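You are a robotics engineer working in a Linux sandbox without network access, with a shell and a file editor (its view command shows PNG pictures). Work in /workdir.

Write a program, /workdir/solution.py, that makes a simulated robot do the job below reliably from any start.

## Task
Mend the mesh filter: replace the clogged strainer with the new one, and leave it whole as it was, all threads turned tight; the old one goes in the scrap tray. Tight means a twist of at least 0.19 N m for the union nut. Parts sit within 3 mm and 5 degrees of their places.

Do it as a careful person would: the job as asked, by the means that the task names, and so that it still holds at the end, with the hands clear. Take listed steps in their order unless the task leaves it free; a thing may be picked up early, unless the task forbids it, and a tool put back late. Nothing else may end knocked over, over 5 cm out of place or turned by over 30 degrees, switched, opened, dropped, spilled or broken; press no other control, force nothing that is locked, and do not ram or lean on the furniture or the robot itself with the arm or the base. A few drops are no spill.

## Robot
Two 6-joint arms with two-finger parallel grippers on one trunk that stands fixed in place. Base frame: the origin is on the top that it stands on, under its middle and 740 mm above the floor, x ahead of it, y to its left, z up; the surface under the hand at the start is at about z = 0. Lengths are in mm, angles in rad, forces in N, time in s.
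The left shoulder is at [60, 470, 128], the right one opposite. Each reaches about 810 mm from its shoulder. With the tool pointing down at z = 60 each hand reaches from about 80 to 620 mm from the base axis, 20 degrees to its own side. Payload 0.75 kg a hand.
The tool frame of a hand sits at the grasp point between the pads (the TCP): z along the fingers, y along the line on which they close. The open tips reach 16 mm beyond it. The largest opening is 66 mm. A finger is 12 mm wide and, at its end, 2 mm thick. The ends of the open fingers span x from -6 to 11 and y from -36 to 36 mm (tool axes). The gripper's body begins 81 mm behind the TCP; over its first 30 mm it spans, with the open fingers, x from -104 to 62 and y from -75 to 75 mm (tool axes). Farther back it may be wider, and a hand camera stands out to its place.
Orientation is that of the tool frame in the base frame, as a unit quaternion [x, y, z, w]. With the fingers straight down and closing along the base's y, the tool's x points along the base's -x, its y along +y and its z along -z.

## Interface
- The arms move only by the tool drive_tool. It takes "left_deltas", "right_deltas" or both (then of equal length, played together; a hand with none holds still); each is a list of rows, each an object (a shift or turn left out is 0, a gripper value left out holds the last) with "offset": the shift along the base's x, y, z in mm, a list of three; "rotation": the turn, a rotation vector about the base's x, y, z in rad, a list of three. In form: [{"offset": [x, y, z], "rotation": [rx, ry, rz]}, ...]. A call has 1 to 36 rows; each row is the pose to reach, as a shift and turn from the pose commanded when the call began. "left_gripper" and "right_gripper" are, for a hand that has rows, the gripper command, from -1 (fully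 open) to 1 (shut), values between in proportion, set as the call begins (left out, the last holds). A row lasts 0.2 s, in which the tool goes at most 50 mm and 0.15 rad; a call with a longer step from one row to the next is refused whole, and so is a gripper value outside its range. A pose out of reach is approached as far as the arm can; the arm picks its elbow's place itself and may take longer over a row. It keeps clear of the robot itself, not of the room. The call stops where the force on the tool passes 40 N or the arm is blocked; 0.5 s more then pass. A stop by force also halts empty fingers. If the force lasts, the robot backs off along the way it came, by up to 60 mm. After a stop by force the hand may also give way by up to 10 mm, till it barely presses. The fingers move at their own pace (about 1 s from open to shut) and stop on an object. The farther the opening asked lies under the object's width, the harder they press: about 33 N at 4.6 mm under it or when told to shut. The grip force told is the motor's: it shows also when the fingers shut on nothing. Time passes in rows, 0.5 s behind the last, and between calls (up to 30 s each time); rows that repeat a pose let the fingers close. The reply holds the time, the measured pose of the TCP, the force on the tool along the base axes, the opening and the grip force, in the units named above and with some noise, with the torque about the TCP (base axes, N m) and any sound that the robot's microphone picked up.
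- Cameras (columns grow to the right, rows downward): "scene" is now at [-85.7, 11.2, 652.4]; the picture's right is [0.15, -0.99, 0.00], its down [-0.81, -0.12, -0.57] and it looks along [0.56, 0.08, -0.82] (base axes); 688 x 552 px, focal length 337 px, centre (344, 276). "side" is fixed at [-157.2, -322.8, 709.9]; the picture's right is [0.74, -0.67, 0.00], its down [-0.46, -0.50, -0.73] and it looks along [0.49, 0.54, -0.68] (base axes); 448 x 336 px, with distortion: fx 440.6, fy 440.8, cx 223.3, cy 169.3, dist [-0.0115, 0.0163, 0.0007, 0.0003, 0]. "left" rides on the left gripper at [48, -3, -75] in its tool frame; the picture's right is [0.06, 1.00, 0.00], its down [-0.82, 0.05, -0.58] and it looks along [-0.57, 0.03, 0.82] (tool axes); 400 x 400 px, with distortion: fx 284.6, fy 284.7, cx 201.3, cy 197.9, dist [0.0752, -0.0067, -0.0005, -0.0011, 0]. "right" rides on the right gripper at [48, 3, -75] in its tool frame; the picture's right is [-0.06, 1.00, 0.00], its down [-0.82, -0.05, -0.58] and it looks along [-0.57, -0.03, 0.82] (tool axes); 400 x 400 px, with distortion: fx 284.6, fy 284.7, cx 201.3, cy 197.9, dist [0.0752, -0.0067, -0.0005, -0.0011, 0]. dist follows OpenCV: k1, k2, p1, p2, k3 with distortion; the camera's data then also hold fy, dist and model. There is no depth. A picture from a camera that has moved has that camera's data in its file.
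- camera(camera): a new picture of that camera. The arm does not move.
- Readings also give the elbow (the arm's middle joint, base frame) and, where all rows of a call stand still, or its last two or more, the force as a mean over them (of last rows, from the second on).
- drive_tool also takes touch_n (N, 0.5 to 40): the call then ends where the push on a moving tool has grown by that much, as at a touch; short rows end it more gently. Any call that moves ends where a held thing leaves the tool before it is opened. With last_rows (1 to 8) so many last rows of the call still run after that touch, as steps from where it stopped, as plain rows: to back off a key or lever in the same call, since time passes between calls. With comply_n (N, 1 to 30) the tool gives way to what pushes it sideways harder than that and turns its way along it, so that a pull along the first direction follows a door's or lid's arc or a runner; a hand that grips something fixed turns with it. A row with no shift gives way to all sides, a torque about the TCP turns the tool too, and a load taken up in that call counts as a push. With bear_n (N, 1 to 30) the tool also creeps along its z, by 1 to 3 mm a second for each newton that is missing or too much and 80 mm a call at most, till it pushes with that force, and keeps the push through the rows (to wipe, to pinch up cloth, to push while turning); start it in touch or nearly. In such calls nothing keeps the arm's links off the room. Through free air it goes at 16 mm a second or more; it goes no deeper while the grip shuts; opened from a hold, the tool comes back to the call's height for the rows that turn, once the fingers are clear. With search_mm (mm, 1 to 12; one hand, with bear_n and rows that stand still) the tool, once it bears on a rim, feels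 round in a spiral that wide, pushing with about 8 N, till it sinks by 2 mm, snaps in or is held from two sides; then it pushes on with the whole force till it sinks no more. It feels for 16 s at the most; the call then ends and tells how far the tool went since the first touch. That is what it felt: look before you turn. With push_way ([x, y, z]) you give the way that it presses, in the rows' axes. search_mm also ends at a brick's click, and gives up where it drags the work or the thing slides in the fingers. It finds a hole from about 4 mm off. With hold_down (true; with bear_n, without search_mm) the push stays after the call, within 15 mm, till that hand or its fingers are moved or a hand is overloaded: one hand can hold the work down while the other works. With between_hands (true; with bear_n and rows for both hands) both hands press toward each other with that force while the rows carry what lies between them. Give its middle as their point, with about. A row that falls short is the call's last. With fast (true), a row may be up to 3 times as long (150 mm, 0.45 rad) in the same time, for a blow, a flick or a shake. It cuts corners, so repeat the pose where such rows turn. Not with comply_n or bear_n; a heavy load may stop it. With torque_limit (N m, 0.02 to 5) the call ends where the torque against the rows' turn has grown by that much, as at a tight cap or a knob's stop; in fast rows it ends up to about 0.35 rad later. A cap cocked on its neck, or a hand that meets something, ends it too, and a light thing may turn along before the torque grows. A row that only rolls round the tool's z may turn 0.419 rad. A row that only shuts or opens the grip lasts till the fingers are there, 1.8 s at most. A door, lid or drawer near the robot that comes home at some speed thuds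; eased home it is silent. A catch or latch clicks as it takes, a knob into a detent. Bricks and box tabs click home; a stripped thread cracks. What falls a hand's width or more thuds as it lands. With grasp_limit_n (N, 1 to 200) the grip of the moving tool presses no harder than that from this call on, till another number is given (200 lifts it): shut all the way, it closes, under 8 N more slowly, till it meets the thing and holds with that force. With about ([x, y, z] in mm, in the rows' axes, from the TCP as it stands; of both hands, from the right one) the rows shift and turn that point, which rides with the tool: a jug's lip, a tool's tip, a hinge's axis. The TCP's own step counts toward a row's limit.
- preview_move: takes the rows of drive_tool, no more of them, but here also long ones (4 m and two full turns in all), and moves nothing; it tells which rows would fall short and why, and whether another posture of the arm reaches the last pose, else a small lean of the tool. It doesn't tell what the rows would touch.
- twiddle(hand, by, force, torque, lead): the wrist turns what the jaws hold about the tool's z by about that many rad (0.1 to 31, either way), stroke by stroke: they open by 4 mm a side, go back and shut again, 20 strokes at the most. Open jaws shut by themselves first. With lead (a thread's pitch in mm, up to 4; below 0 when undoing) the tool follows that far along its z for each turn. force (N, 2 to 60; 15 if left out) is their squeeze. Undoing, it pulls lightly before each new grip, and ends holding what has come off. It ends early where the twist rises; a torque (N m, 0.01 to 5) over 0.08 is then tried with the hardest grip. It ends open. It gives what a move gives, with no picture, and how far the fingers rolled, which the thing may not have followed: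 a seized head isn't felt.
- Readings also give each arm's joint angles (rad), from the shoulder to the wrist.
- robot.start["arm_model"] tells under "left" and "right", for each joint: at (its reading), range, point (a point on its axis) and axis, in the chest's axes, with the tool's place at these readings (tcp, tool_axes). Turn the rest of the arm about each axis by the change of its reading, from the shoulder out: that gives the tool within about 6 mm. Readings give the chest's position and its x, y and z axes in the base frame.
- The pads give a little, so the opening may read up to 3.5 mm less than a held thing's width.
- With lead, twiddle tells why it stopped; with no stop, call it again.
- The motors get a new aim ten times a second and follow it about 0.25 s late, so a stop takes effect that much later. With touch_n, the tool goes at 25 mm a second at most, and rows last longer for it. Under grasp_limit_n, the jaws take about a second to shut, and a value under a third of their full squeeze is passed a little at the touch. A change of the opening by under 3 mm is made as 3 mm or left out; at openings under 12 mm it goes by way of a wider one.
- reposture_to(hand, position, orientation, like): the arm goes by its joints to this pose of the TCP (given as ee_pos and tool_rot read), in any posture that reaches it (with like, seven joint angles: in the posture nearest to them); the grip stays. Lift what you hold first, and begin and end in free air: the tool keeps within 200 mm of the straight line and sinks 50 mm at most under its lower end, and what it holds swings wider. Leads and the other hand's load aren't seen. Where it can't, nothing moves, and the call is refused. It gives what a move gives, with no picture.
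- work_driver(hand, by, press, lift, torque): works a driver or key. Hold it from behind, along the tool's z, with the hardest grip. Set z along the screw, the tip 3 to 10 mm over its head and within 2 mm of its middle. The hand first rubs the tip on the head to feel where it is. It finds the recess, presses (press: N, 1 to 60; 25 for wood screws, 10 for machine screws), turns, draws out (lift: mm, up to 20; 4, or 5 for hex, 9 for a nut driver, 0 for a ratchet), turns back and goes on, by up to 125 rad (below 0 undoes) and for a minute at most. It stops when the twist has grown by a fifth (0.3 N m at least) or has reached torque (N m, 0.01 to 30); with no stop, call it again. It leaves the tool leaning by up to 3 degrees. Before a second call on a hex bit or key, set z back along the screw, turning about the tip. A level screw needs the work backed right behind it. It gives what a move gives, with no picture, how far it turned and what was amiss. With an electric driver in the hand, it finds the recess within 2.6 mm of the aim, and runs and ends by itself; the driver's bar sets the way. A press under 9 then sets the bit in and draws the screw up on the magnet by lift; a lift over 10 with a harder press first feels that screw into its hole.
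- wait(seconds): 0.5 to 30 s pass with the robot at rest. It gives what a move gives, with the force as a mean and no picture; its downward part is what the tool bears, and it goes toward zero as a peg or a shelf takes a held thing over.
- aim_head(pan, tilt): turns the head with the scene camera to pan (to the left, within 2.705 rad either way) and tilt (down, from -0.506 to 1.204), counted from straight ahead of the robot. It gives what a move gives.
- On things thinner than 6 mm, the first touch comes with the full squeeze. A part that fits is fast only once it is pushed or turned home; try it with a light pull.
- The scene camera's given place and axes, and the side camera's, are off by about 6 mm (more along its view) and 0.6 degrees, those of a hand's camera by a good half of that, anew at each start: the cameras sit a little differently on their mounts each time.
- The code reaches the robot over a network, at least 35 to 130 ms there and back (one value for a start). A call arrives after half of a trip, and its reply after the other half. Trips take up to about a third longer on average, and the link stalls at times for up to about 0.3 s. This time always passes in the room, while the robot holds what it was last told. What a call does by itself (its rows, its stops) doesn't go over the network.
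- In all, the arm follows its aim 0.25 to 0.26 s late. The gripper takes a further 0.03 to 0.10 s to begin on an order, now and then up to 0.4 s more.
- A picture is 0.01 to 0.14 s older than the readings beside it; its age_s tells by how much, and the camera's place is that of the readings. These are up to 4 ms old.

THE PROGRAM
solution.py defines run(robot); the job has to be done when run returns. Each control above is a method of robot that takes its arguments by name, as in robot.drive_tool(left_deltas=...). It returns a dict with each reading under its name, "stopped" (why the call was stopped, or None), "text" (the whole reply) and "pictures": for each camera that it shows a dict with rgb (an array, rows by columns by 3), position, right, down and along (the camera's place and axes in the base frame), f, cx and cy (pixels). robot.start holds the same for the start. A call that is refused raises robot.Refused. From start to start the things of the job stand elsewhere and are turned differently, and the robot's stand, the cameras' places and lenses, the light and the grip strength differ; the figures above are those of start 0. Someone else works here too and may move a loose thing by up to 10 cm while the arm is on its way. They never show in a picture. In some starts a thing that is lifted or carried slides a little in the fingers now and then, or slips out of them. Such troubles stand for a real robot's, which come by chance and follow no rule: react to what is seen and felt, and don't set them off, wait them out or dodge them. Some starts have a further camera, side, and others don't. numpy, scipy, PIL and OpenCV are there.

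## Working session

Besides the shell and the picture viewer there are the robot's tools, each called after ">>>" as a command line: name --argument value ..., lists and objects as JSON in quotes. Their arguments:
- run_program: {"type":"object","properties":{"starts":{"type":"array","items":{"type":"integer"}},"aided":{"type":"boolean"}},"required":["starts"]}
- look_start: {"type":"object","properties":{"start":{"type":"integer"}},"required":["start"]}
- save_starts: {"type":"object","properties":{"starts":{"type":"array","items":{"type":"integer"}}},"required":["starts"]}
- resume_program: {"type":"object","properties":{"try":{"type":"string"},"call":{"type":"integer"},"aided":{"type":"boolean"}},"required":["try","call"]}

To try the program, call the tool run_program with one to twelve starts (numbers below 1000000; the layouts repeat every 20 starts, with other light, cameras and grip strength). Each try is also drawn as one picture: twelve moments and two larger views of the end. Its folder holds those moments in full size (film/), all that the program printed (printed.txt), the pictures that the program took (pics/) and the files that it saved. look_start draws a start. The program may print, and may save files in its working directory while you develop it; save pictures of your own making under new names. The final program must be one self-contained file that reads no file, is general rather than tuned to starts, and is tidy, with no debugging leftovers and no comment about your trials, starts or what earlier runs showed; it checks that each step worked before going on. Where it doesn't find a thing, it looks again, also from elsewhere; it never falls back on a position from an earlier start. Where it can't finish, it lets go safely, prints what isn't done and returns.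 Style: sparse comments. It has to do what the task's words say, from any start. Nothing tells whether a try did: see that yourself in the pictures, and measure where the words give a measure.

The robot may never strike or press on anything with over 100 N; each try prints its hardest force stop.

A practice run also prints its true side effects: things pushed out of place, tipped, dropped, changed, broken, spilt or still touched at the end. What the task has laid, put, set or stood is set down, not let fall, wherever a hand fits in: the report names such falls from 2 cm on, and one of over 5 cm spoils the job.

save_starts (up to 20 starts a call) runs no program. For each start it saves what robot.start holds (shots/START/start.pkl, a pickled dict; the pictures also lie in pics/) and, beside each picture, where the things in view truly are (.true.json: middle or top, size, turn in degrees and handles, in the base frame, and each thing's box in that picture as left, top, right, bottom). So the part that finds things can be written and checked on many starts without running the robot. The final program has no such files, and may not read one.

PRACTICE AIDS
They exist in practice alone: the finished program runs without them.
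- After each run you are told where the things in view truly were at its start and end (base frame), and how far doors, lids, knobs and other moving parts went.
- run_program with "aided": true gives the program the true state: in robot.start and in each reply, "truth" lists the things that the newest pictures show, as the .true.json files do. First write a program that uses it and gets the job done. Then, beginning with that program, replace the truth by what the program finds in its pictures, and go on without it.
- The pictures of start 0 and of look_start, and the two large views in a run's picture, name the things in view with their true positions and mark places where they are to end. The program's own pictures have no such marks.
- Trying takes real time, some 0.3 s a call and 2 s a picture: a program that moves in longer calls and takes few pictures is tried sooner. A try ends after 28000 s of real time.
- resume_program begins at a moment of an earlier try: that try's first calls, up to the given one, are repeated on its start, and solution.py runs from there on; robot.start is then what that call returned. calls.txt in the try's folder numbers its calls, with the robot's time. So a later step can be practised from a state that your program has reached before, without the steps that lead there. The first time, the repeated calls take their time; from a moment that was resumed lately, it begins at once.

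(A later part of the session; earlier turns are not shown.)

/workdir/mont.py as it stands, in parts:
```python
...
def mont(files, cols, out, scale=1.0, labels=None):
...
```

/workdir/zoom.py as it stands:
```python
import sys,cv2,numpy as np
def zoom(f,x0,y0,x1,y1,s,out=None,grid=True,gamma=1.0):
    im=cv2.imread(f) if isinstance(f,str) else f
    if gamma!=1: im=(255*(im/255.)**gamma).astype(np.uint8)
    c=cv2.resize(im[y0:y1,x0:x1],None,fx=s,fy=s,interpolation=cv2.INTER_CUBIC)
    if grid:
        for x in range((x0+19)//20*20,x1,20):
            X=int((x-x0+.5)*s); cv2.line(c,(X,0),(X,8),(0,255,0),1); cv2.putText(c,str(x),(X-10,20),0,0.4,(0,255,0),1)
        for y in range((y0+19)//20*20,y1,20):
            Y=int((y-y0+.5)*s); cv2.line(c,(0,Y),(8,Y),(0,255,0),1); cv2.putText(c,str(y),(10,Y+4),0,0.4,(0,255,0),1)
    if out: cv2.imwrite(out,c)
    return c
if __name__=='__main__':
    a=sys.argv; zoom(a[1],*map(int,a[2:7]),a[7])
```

View /workdir/v/a.png

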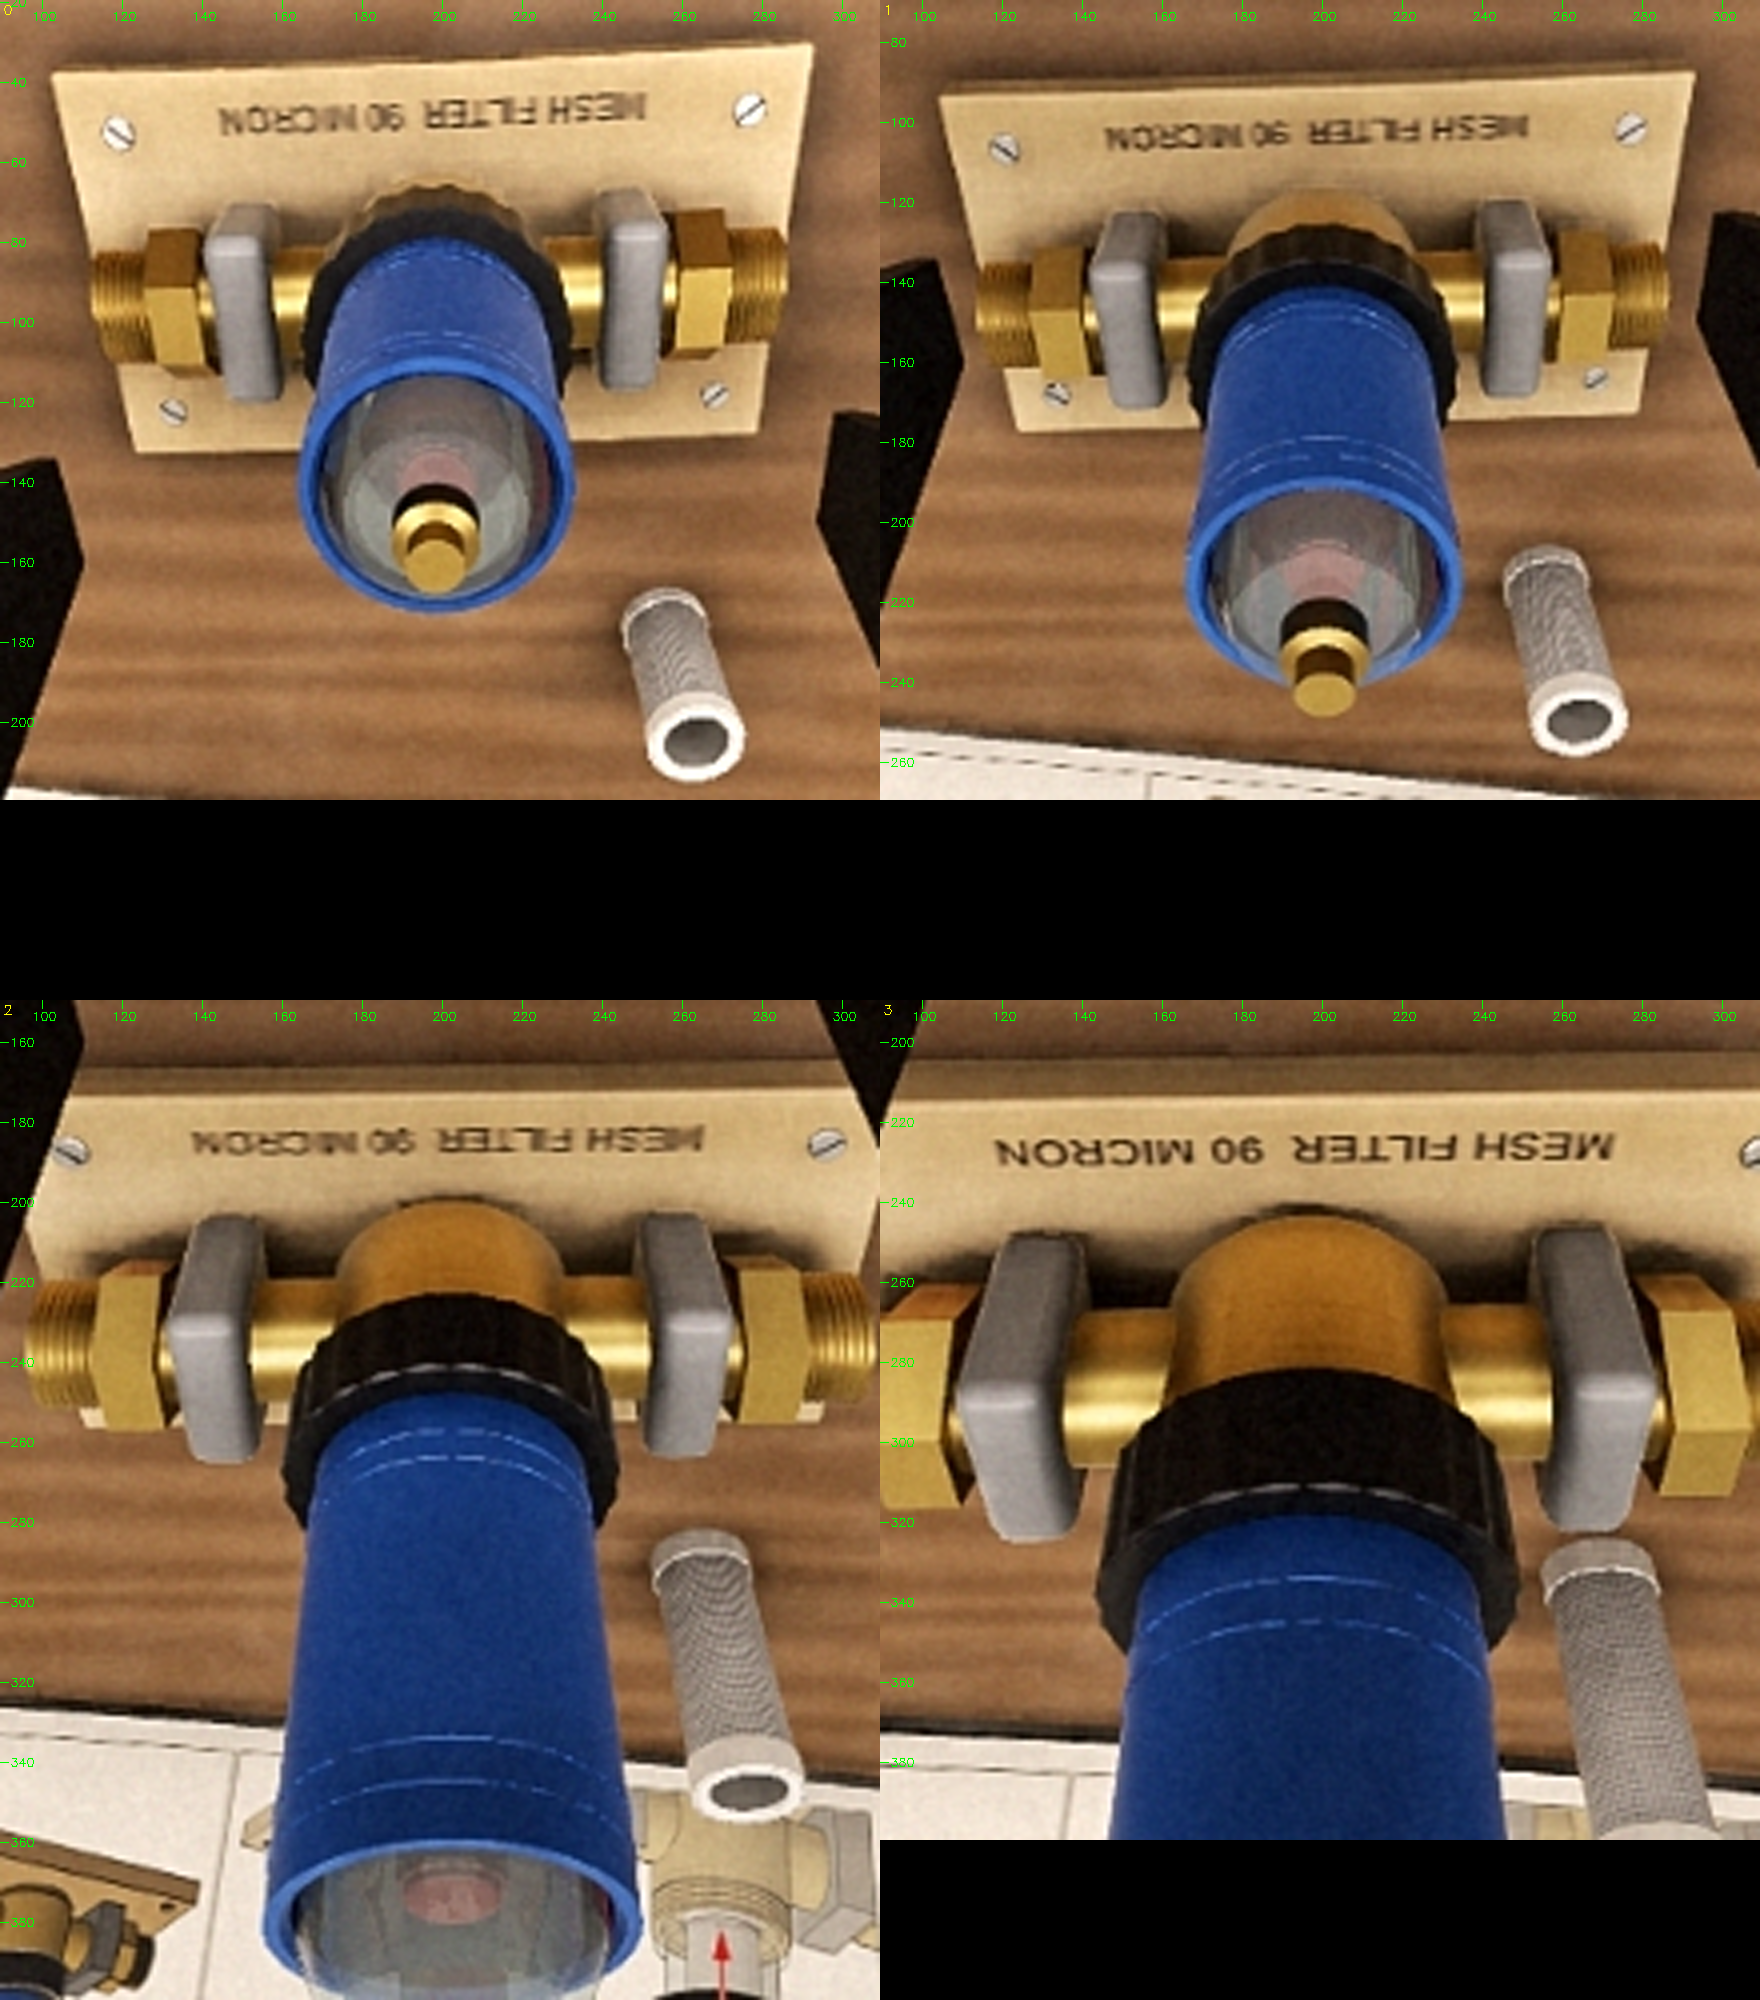

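```bash
cd /workdir; cat > geo.py <<'E'
import numpy as np, json, cv2
from scipy.spatial.transform import Rotation as Rot
def loadcam(f):
    d=json.load(open(f.replace('.png','.json')))
    d['rgb']=cv2.imread(f.replace('.json','.png'))[:,:,::-1].copy()
    return d
def camRt(d):
    R=np.array([d['right'],d['down'],d['along']]).T
    u,_,v=np.linalg.svd(R)
    return u@v,np.array(d['position'],float)
def proj(d,P,R=None,t=None):
    if R is None: R,t=camRt(d)
    q=(np.asarray(P,float)-t)@R
    x,y=q[...,0]/q[...,2],q[...,1]/q[...,2]
    if 'dist' in d:
        k1,k2,p1,p2,k3=d['dist']; r2=x*x+y*y; g=1+k1*r2+k2*r2**2+k3*r2**3
        x,y=x*g+2*p1*x*y+p2*(r2+2*x*x),y*g+p1*(r2+2*y*y)+2*p2*x*y
    return np.stack([d['f']*x+d['cx'],d.get('fy',d['f'])*y+d['cy']],-1)
E
python3 - <<'E'
from geo import *
from scipy.optimize import least_squares
P='runs/002_start3/pics/'
obs={'008':[(102.5,37.5),(292.5,30.25),(278.75,127.5),(123.5,132.5),(119,52.75),(277,47),(268,118.25),(132.75,122.25),(198.5,160.75),(263.5,204.5)],
'029':[(104.5,93.5),(293.25,87.5),(279.25,172.5),(124,177.25),(120.5,106.75),(277.25,101.5),(268.5,164.25),(133.75,168),(200.5,242.5),(264.25,249.75)]}
cams={k:loadcam(P+k+'_right.png') for k in obs}
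def model(m):
    a,b,z,a2,b2=m
    S=[(-1,-1),(-1,1),(1,1),(1,-1)]
    return np.array([[280+s*a,-150+t*b,z] for s,t in S]+[[280+s*a2,-150+t*b2,z+1] for s,t in S]+[[280,-150,156],[392,-83,62]])
def res(x):
    M=model(x[:5]); r=[]
    for i,k in enumerate(obs):
        R,t=camRt(cams[k]); v=x[5+6*i:11+6*i]
        r.append((proj(cams[k],M,Rot.from_rotvec(v[:3]).as_matrix()@R,t+v[3:])-obs[k]).ravel())
    return np.concatenate(r)
s=least_squares(res,np.r_[50,85,10,35,70,np.zeros(12)])
print(s.x[:5].round(2)); 
for i in range(2): print(np.degrees(s.x[5+6*i:8+6*i]).round(2), s.x[8+6*i:11+6*i].round(1))
print(s.fun.round(1).reshape(-1,10,2).transpose(0,2,1))
print(cams['008'].keys(), {k:v for k,v in cams['008'].items() if k!='rgb'})
import pickle
print(pickle.load(open('shots/3/start.pkl','rb'))['arm_model'])
E
```

```text
[45.1  85.54 10.4  33.31 72.92]
[-0.02 -2.22  1.66] [ 0.6 -1.2  3. ]
[ 0.16 -2.2   1.88] [ 0.3 -0.9  2.3]
[[[-0.3  0.4 -0.4  0.1  0.1 -0.1  0.2  0.1  0.  -0.1]
  [ 0.2  0.2 -0.   0.  -0.1 -0.2 -0.4  0.1 -0.1  0.2]]

 [[-0.4 -0.  -0.4  0.3  0.2  0.1  0.3 -0.   0.  -0. ]
  [ 0.  -0.1  0.1 -0.2 -0.1  0.2 -0.   0.2 -0.  -0. ]]]
dict_keys(['position', 'right', 'down', 'along', 'f', 'cx', 'cy', 'fy', 'dist', 'model', 'age_s', 'rgb']) {'position': [192.1, -144.7, 305.6], 'right': [0.0623, 0.9981, 0.0017], 'down': [0.8173, -0.052, 0.5739], 'along': [0.5728, -0.0343, -0.8189], 'f': 284.6, 'cx': 201.3, 'cy': 197.9, 'fy': 284.7, 'dist': [0.0752, -0.0067, -0.0005, -0.0011, 0], 'model': 'radial', 'age_s': 0.046}
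{'left': {'at': [0.00244, -0.03857, 0.00017, 1.37392, -0.00367, 1.82247, -0.00297], 'range': [[-3.05433, 3.05433], [-1.81514, 1.22173], [0.0, 0.0], [0.03491, 3.10669], [-3.05433, 3.05433], [-1.8326, 2.19911], [-3.05433, 3.05433]], 'point': [[60.0, 470.0, -48.0], [60.0, 470.0, 0.0], [60.0, 470.0, 0.0], [108.0, 469.9, 302.1], [302.4, 469.4, 348.8], [399.7, 469.2, 372.1], [398.0, 469.5, 267.4]], 'axis': [[0.0, 0.0, -1.0], [0.0025, 1.0, 0.0], [0.0, 0.0, 0.0], [0.0025, 1.0, 0.0], [-0.9724, 0.0024, -0.2333], [0.0016, 1.0, 0.0035], [0.0163, -0.0035, 0.9999]], 'slides': [False, False, False, False, False, False, False], 'tcp': [396.5, 469.9, 172.4], 'tool_axes': [[-0.9999, 0.0037, 0.0155], [0.0038, 1.0, 0.0035], [-0.0155, 0.0035, -0.9999]]}, 'right': {'at': [0.53756, -0.20665, 0.0, 1.53397, 0.00052, 1.82719, 0.53634], 'range': [[-3.05433, 3.05433], [-1.81514, 1.22173], [0.0, 0.0], [0.03491, 3.10669], [-3.05433, 3.05433], [-1.8326, 2.19911], [-3.05433, 3.05433]], 'point': [[60.0, -470.0, -48.0], [60.0, -470.0, 0.0], [60.0, -470.0, 0.0], [57.2, -471.7, 305.9], [223.9, -372.3, 354.1], [307.3, -322.6, 378.2], [306.1, -323.2, 273.5]], 'axis': [[0.0, 0.0, 1.0], [-0.5121, 0.8589, 0.0], [0.0, 0.0, 0.0], [-0.5121, 0.8589, 0.0], [0.8336, 0.497, 0.2412], [-0.5122, 0.8588, 0.0006], [-0.0113, -0.0061, -0.9999]], 'slides': [False, False, False, False, False, False, False], 'tcp': [305.1, -323.8, 178.5], 'tool_axes': [[-0.9999, -0.0007, 0.0105], [-0.0007, 1.0, -0.0061], [-0.0105, -0.0061, -0.9999]]}}
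```

```bash
cd /workdir; cat > trk.py <<'E'
import numpy as np, cv2
from scipy.spatial.transform import Rotation as Rot
from scipy.ndimage import map_coordinates
from geo import proj, camRt, loadcam
Z=np.array([0,0,1.])
def rv(v): return Rot.from_rotvec(v).as_matrix()
def line(a,b,step=3.):
    a,b=np.array(a,float),np.array(b,float); n=max(2,int(np.linalg.norm(b-a)/step))
    s=(np.arange(n)+.5)/n
    return a+s[:,None]*(b-a), np.tile((b-a)/np.linalg.norm(b-a),(n,1))
def circle(c,r,n=24):
    a=np.arange(n)*2*np.pi/n
    u=np.stack([np.cos(a),np.sin(a),0*a],1)
    return np.array(c,float)+r*u, np.cross(Z,u)
def hidden_cyl(C,P,r,z0,z1,c=(0,0)):
    s=np.linspace(0.02,0.7,60)[:,None,None]
    Q=P+s*(C-P)
    return ((np.hypot(Q[...,0]-c[0],Q[...,1]-c[1])<r)&(Q[...,2]>z0)&(Q[...,2]<z1)).any(0)
def hidden_box(C,P,lo,hi):
    D=C-P; D=np.where(abs(D)<1e-9,1e-9,D)
    a,b=(np.array(lo)-P)/D,(np.array(hi)-P)/D
    t0,t1=np.minimum(a,b).max(1),np.maximum(a,b).min(1)
    return (t1>t0)&(t1>0)&(t0<1)
def plate_model(a=45,b=85,z=10,sa=33,sb=73,sr=3.6):
    c=[(-a,-b,z),(a,-b,z),(a,b,z),(-a,b,z)]
    L=[line(c[i],c[(i+1)%4]) for i in range(4)]
    S=[circle((s*sa,t*sb,z+.5),sr,10) for s in(-1,1) for t in(-1,1)]
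    P=np.vstack([l[0] for l in L+S]);T=np.vstack([l[1] for l in L+S])
    ch=np.r_[np.zeros(sum(len(l[0]) for l in L),int),np.ones(40,int)]
    return P,T,ch
def sample(F,uv):
    return map_coordinates(F,[uv[...,1],uv[...,0]],order=1,mode='nearest')
def normals(d,P,T,R,t):
    uv=proj(d,P,R,t); e=proj(d,P+T*.1,R,t)-uv
    e/=np.linalg.norm(e,axis=1,keepdims=True)+1e-12
    return uv,np.stack([-e[:,1],e[:,0]],1)
def track_plate(d,F,yaw=0.,R=None,t=None,wide=40,top=160,model=None,dbg=None):
    """camera pose (R,t) in the base frame, given that the plate is at F"""
    if R is None: R,t=camRt(d)
    im=np.log(cv2.GaussianBlur(d['rgb'].astype(np.float32),(0,0),0.7)+20)
    lin=cv2.GaussianBlur(d['rgb'].astype(np.float32),(0,0),0.7)
    feats=[lin[...,1]/np.median(lin[...,1]),lin[...,2]/np.median(lin[...,1])]
    dark=cv2.dilate((lin.max(2)<45).astype(np.uint8),np.ones((5,5),np.uint8)).astype(np.float32)
    P0,T0,ch0=model or plate_model()
    Y=rv([0,0,yaw]);F=np.array([F[0],F[1],0.])
    C=(t-F)@Y
    vis=~(hidden_cyl(C,P0,31,10,68)|hidden_cyl(C,P0,25,60,top)|hidden_box(C,P0,(-23,-78,11),(23,78,50)))
    P,T,ch=P0[vis]@Y.T+F,T0[vis]@Y.T,ch0[vis]
    H,W=dark.shape
    if wide>6:
        best=(-1,)
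        g=[(cv2.Sobel(f,cv2.CV_32F,1,0,ksize=3)/8,cv2.Sobel(f,cv2.CV_32F,0,1,ksize=3)/8) for f in [cv2.GaussianBlur(f,(0,0),1.2) for f in feats]]
        ok=1-dark
        sh=np.arange(-wide,wide+1,2.)
        for roll in np.radians([-6,-4,-2,0,2,4,6]):
            R1=R@rv([0,0,roll]); uv,n=normals(d,P,T,R1,t)
            U=np.rint(uv[:,0,None,None]+sh[None,None,:]+0*sh[None,:,None]).astype(int);V=np.rint(uv[:,1,None,None]+sh[None,:,None]+0*sh[None,None,:]).astype(int)
            ins=(U>=0)&(U<W)&(V>=0)&(V<H);U=U.clip(0,W-1);V=V.clip(0,H-1)
            s=-(g[0][0][V,U]*n[:,0,None,None]+g[0][1][V,U]*n[:,1,None,None])*ins*ok[V,U]
            s=np.clip(s,-0.02,0.1)[ch==0].sum(0)
            i,j=np.unravel_index(s.argmax(),s.shape)
            if s[i,j]>best[0]: best=(s[i,j],R1,sh[j],sh[i],uv)
        _,R1,du,dv,uv=best
        tgt=uv+[du,dv]
        ins=(tgt>0).all(1)&(tgt<W).all(1)
        if ins.sum()<10: return None
        for _ in range(3):
            u0=proj(d,P[ins],R1,t);J=np.stack([(proj(d,P[ins],rv(e*1e-4)@R1,t)-u0).ravel()/1e-4 for e in np.eye(3)],1)
            R1=rv(np.linalg.lstsq(J,(tgt[ins]-u0).ravel(),rcond=None)[0])@R1
        R=R1
    x=np.zeros(6)
    pose=lambda x:(rv(x[:3])@R,t+x[3:])
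    prior=1/np.r_[[0.05]*3,[8.]*3]
    for rng in (7,5,3,2,2,2):
        uv,n=normals(d,P,T,*pose(x))
        s=np.arange(-rng-1,rng+1.01,.25)
        Q=uv[:,None]+s[None,:,None]*n[:,None]
        prof=np.where(ch[:,None]==0,sample(feats[0],Q),sample(feats[1],Q))
        g=prof[:,:-8]-prof[:,8:]; s2=s[4:-4]
        k=g.argmax(1); gi=g[np.arange(len(k)),k]
        w0=np.clip(g-0.6*gi[:,None],0,None)*(abs(s2[None]-s2[k][:,None])<1.6)
        off=(w0*s2).sum(1)/(w0.sum(1)+1e-9)
        m=uv+off[:,None]*n
        ok=(gi>0.08)&(k>0)&(k<len(s2)-1)&(m>2).all(1)&(m[:,0]<W-3)&(m[:,1]<H-3)&((sample(dark,m)<.5)|(ch==1))
        if ok.sum()<12: return None
        f=lambda x:((proj(d,P[ok],*pose(x))-m[ok])*n[ok]).sum(1)
        for it in range(4):
            r=f(x);J=np.stack([(f(x+e)-r)/1e-4 for e in np.eye(6)*1e-4],1)
            c=max(0.7,rng*.4);w=1/(1+(r/c*2)**2)/0.3**2
            A=J.T@(J*w[:,None])+np.diag(prior**2)
            x=x-np.linalg.solve(A,J.T@(w*r)+prior**2*x)
    r=f(x);inl=abs(r)<0.8
    if dbg is not None:
        S=4;v=cv2.resize(d['rgb'][:,:,::-1],None,fx=S,fy=S,interpolation=cv2.INTER_CUBIC)
        for p in proj(d,P,*pose(x)): cv2.circle(v,tuple(np.rint((p+.5)*S-.5).astype(int).tolist()),2,(0,0,255),-1)
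        for p in m[ok][inl]: cv2.circle(v,tuple(np.rint((p+.5)*S-.5).astype(int).tolist()),2,(0,255,0),-1)
        dbg.append(v)
    Rn,tn=pose(x)
    return dict(R=Rn,t=tn,n=int(inl.sum()),rms=float(np.sqrt((r[inl]**2).mean())),cov=np.linalg.inv(A),P=P[ok][inl],m=m[ok][inl],nrm=n[ok][inl],idx=np.flatnonzero(vis)[ok][inl])
if __name__=='__main__':
    import glob,time
    from mont import mont
    D=[]
    for f in sorted(glob.glob('runs/002_start3/pics/*right.png')):
        d=loadcam(f);t0=time.time();o=track_plate(d,(280,-150),dbg=D)
        if o is None: print(f,None);continue
        R,t=camRt(d)
        print(f[-13:],o['n'],round(o['rms'],2),np.degrees(Rot.from_matrix(o['R']@R.T).as_rotvec()).round(2),(o['t']-t).round(1),np.sqrt(np.diag(o['cov'])*np.r_[[57.3**2]*3,1,1,1]).round(2),round(time.time()-t0,2))
    mont(D,4,'v/a.png',0.3)
E
python3 trk.py
```

```text
000_right.png 59 0.19 [-1.97 -1.84  0.98] [0.5 2.7 0.4] [0.98 0.97 0.18 6.34 6.39 4.88] 0.12
004_right.png 45 0.11 [-0.29 -1.67  1.37] [ 4.1 -0.7  0.3] [0.77 0.8  0.21 4.61 4.99 1.04] 0.07
008_right.png 123 0.21 [-0.2  -2.26  1.61] [ 1.1 -0.2 -0.3] [0.2  0.15 0.05 0.77 1.17 0.33] 0.07
011_right.png 36 0.11 [-0.15 -2.17  1.87] [ 1.  -2.  -0.4] [0.45 0.43 0.15 2.09 2.44 0.51] 0.07
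015_right.png 72 0.17 [-0.66 -2.01  1.85] [2.7 2.  0.8] [0.39 0.74 0.07 3.48 1.94 0.66] 0.07
018_right.png 44 0.09 [-0.4  -2.52  1.76] [-0.2  0.   2.1] [0.67 1.45 0.11 6.9  8.   0.53] 0.07
022_right.png 71 0.18 [-0.08 -2.33  1.87] [-1.5 -2.1  0.6] [0.37 0.73 0.07 3.4  1.81 0.71] 0.08
025_right.png 38 0.19 [-0.07 -1.92  1.91] [ 2.4 -2.4 -0.3] [0.39 0.39 0.12 1.86 2.07 0.42] 0.07
029_right.png 92 0.16 [-0.21 -2.42  1.84] [ 0.2  1.  -0.8] [0.58 0.87 0.19 3.94 3.26 1.5 ] 0.06
032_right.png 63 0.16 [ 1.26 -0.9   3.01] [ 4.5 -5.3  1.6] [0.6  1.06 0.36 3.25 3.01 2.27] 0.05
036_right.png 57 0.14 [-0.06 -2.99  2.49] [-8.3 -3.3  4.5] [0.52 1.15 0.45 2.63 2.68 2.62] 0.06
```

View /workdir/v/a.png

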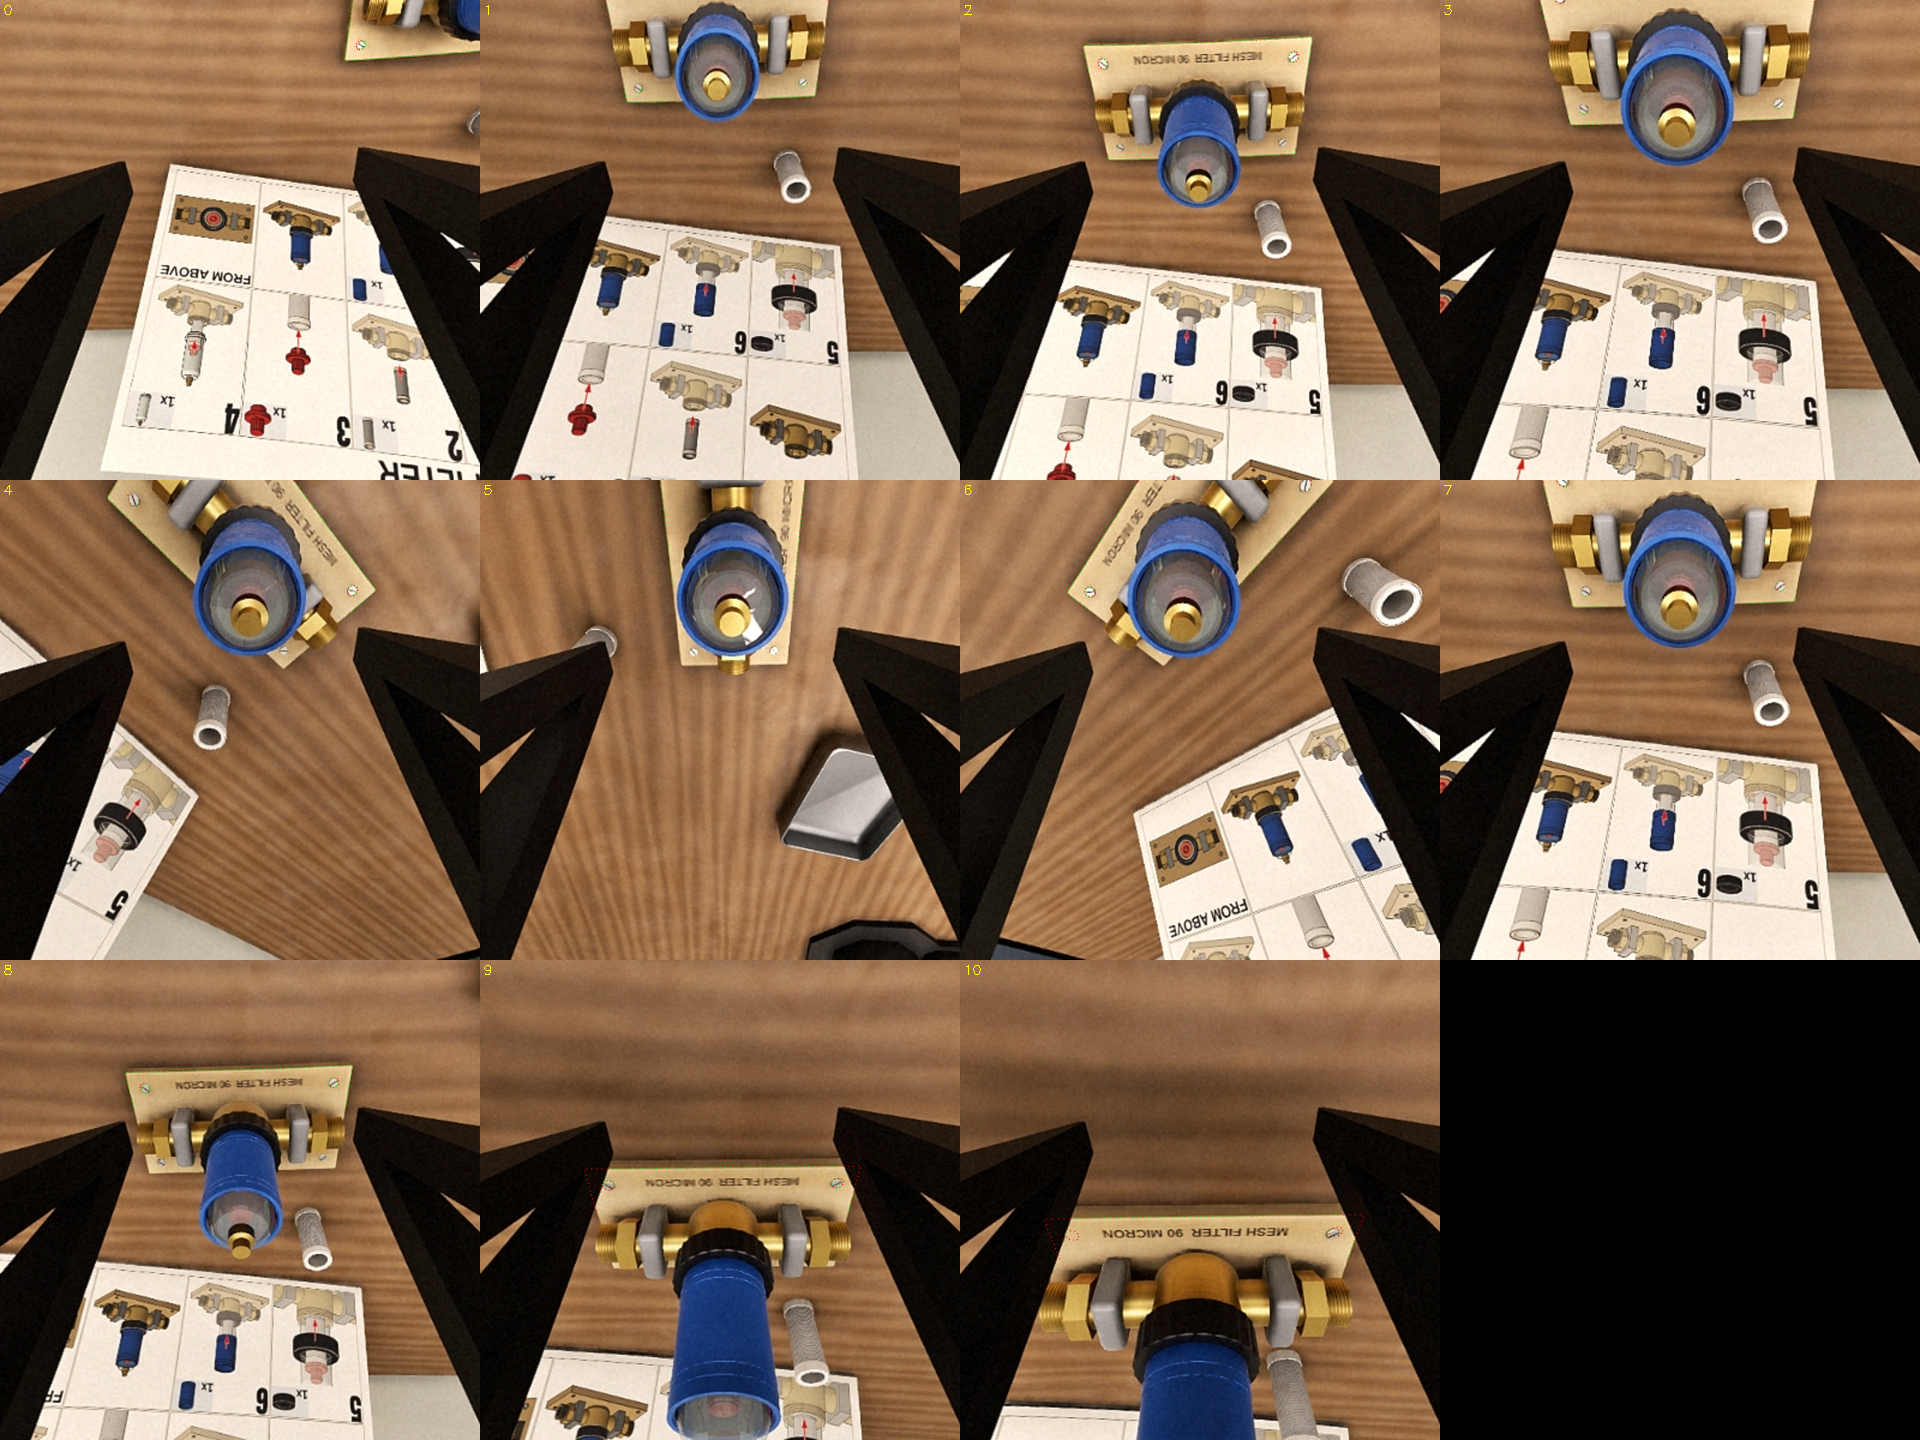

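```bash
cd /workdir; cat > dev.py <<'E'
import numpy as np, pickle, sys
from scipy.spatial.transform import Rotation as Rot
from trk import *
np.set_printoptions(precision=2,suppress=True,linewidth=200)
DOWN=Rot.from_quat([0,1,0,0]).as_matrix()
def ori(yaw=0.,tilt=0.): return rv([0,0,yaw])@rv([0,-tilt,0])@DOWN
def lg(R): return Rot.from_matrix(R).as_rotvec()
class Dev:
    def __init__(s,robot,h='right',E=None):
        s.r=robot;s.last=robot.start;s.h=h;s.log=[];s.truth=robot.start.get('truth')
        s.E=E or {'left':(np.eye(3),np.zeros(3)),'right':(np.eye(3),np.zeros(3))}
    def read(s): return np.array(s.last[s.h+'_ee_pos']),Rot.from_quat(s.last[s.h+'_tool_rot']).as_matrix()
    def pose(s):
        p,R=s.read();E,e=s.E[s.h];return p+e,E@R
    def show(s,tag):
        L=s.last;h=s.h;p,R=s.pose()
        print(tag,'p',p,'z',R[:,2]*57.3,'roll',L[h+'_joint angles'][6],'F',L[h+'_force'],'T',L[h+'_wrist_torque'],'w',L[h+'_width'],L[h+'_finger_force'],'t',L['time'],L['stopped'] or '',*[l for l in L['text'].split('\n') if not l.startswith(('left','right','time','chest','head'))])
    def rel(s,d=(0,0,0),rot=(0,0,0),step=30,rstep=.13,extra=1,grip=None,quiet=False,**kw):
        d=np.array(d,float);rot=np.array(rot,float)
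        n=int(max(1,np.ceil(np.linalg.norm(d)/step),np.ceil(np.linalg.norm(rot)/rstep)))
        n=min(n,36-extra)
        rows=[dict(offset=list(d*(i+1)/n),rotation=list(rot*(i+1)/n)) for i in range(n)]
        rows+=[rows[-1]]*extra
        if grip is not None: kw[s.h+'_gripper']=grip
        s.last=s.r.drive_tool(**{s.h+'_deltas':rows},**kw)
        if not quiet: s.show('rel')
    def go(s,p,R,n=3,tol=.6,**kw):
        for i in range(n):
            p0,R0=s.pose()
            if i and np.linalg.norm(p-p0)<tol and np.linalg.norm(lg(R@R0.T))<.006: break
            s.rel(np.array(p)-p0,lg(R@R0.T),quiet=True,**kw)
        s.show('go%d'%i)
    def grip(s,w,**kw):
        s.rel(grip=float(np.clip(1-w/33,-1,1)),**kw)
    def snap(s,c=None,tag=''):
        c=c or s.h
        r=s.r.camera(camera=c);d=r['pictures'][c];s.truth=r.get('truth')
        s.log.append(dict(cam=c,tag=tag,pic=d,last={k:v for k,v in s.last.items() if k not in('pictures','text')},truth=r.get('truth')))
        return d
    def tr(s,*names):
        for t in s.truth or []:
            if not names or any(n in t['name'] for n in names): print('   ',t['name'],t.get('centre'),'yaw',t.get('yaw'),'tilt',t.get('tilt'),t.get('foot_top_z'))
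    def calib(s,F,**kw):
        d=s.snap();R,t=camRt(d);p,_=s.read();E,e=s.E[s.h]
        o=track_plate(d,F,R=E@R,t=p+e+E@(t-p),**kw)
        if o is None: print('no plate');return
        E=o['R']@R.T;e=o['t']+E@(p-t)-p
        s.E[s.h]=(E,e);print('calib',o['n'],np.degrees(lg(E)),e)
    def call(s,name,**kw):
        s.last=getattr(s.r,name)(**kw);s.show(name)
    def save(s): pickle.dump(s.log,open('log.pkl','wb'))
E
cat > solution.py <<'E'
import sys; sys.path.insert(0,'/workdir')
from dev import *
def run(robot):
    D=Dev(robot);F=np.array([280,-150,0.])
    D.go(F+[-45,0,230],ori());D.calib(F)
    D.go(F+[-45,0,230],ori());D.calib(F)
    D.go(F+[0,0,190],ori());D.snap()
    D.go(F+[0,0,140],ori());D.snap()
    D.go(F+[0,0,90],ori());D.snap()
    for i in range(12):
        D.rel([0,0,-2.5])
        if D.last['right_force'][2]>9: break
    D.snap();D.snap('side');D.snap('scene');D.tr()
    D.save()
E
```

```text
(no output)
```

>>> run_program --starts '[3]' --aided true

```text
start 3: the program ran to its end; ended at 24 s after 29 calls; force stops 0; side effects: sieve bowl is still touched; picture: runs/003_start3/film.png
truly, at the start (base frame, mm): new strainer middle [392.0, -83.0, 31.0], turned -17.0 degrees; swirl plug middle [280.0, -150.0, 117.0], turned -90.0 degrees; filter bowl middle [280.0, -150.0, 103.0], turned -90.0 degrees; light guard sleeve middle [280.0, -150.0, 99.0], turned -90.0 degrees; union nut middle [280.0, -150.0, 57.0], turned -90.0 degrees; sieve scrap top [158.0, 96.0, 4.0], turned -107.0 degrees; filter leaflet middle [559.0, -234.0, 133.0], turned -101.0 degrees
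truly, at the end (base frame, mm): new strainer middle [392.0, -83.0, 31.0], turned -17.0 degrees; swirl plug middle [280.0, -150.0, 117.0], turned -90.0 degrees; filter bowl middle [279.0, -150.0, 103.0], turned -90.0 degrees; light guard sleeve middle [280.0, -150.0, 99.0], turned -90.0 degrees; union nut middle [280.0, -150.0, 57.0], turned -90.0 degrees; sieve scrap top [158.0, 96.0, 4.0], turned -107.0 degrees; scrap tray middle [158.0, 96.0, 15.0], turned -107.0 degrees; filter leaflet middle [559.0, -234.0, 133.0], turned -101.0 degrees
go2 p [ 235.1 -149.   230.2] z [  0.11   0.   -57.3 ] roll 1.07 F [-1.7, -2.8, -1.3] T [-0.15, 0.03, -0.03] w 66.0 0.0 t 4.1 
calib 123 [-0.08 -2.13  1.67] [4.66 0.49 1.77]
go2 p [ 234.96 -149.51  231.17] z [ -0.05   0.03 -57.3 ] roll 1.093 F [1.5, 2.2, 4.1] T [-0.14, 0.0, 0.0] w 66.0 0.1 t 7.2 
calib 123 [-0.27 -2.05  1.55] [4.84 1.48 1.4 ]
go2 p [ 280.34 -149.92  188.8 ] z [ -0.13  -0.05 -57.3 ] roll 0.977 F [2.3, 2.4, 3.3] T [-0.09, 0.15, -0.03] w 66.0 0.0 t 10.8 
go2 p [ 279.64 -150.42  138.8 ] z [  0.1   -0.04 -57.3 ] roll 0.981 F [-0.8, -0.7, 1.1] T [-0.09, -0.01, 0.02] w 66.0 0.1 t 14.1 
go2 p [ 279.64 -150.32   88.2 ] z [ -0.13  -0.04 -57.3 ] roll 0.974 F [2.5, 2.8, 3.8] T [-0.2, 0.22, 0.0] w 66.0 0.0 t 17.3 
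rel p [ 279.84 -150.32   87.1 ] z [ -0.02   0.07 -57.3 ] roll 0.974 F [1.6, 1.7, 3.3] T [-0.2, 0.2, -0.02] w 66.0 0.0 t 18.3 
rel p [ 280.14 -149.82   84.4 ] z [  0.1    0.19 -57.3 ] roll 0.974 F [1.0, 2.0, 3.5] T [-0.19, 0.14, -0.03] w 66.0 0.1 t 19.3 
rel p [ 280.64 -149.02   82.7 ] z [  0.1    0.31 -57.3 ] roll 0.974 F [0.9, 1.7, 5.5] T [-0.2, 0.23, -0.02] w 66.0 0.1 t 20.3 
rel p [ 281.44 -148.72   81.  ] z [  0.21   0.42 -57.3 ] roll 0.974 F [1.2, 1.0, 6.5] T [-0.17, 0.31, 0.0] w 66.0 0.2 t 21.3 
rel p [ 282.44 -148.32   80.  ] z [  0.44   0.54 -57.3 ] roll 0.974 F [2.0, 2.7, 7.9] T [-0.21, 0.32, 0.0] w 66.0 0.1 t 22.3 
rel p [ 283.24 -148.12   79.8 ] z [  0.67   0.77 -57.29] roll 0.974 F [2.6, 2.8, 13.8] T [-0.19, 0.21, 0.01] w 66.0 0.1 t 23.2 
    new strainer [392.0, -83.0, 31.0] yaw -17.0 tilt 0 [0.0, 62.0]
    swirl plug [280.0, -150.0, 117.0] yaw -90.0 tilt 0 [104.0, 129.0]
    filter bowl [279.0, -150.0, 103.0] yaw -90.0 tilt 0 [50.0, 156.0]
    light guard sleeve [280.0, -150.0, 99.0] yaw -90.0 tilt 0 [66.0, 132.0]
    union nut [280.0, -150.0, 57.0] yaw -90.0 tilt 0 [48.0, 66.0]
    sieve scrap None yaw -107.0 tilt None None
    scrap tray [158.0, 96.0, 15.0] yaw -107.0 tilt 0 [0.0, 30.0]
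    filter leaflet [559.0, -234.0, 133.0] yaw -101.0 tilt 0 [0.0, 265.0]
```

```bash
cd /workdir; ls runs/003_start3/pics/*.png; python3 - <<'E'
from zoom import *; from mont import mont
import glob
P='runs/003_start3/pics/'
r=sorted(glob.glob(P+'*right.png'))
mont([zoom(f,0,0,400,400,2,gamma=.7) for f in r[-3:]]+[zoom(sorted(glob.glob(P+'*side.png'))[-1],148,36,448,336,3,gamma=.6),zoom(sorted(glob.glob(P+'*scene.png'))[-1],330,160,530,360,4,gamma=.6)],3,'v/a.png',0.75)
E
```

```text
runs/003_start3/pics/000_left.png
runs/003_start3/pics/000_right.png
runs/003_start3/pics/000_scene.png
runs/003_start3/pics/000_side.png
runs/003_start3/pics/004_right.png
runs/003_start3/pics/009_right.png
runs/003_start3/pics/014_right.png
runs/003_start3/pics/018_right.png
runs/003_start3/pics/023_right.png
runs/003_start3/pics/031_right.png
runs/003_start3/pics/032_side.png
runs/003_start3/pics/033_scene.png
```

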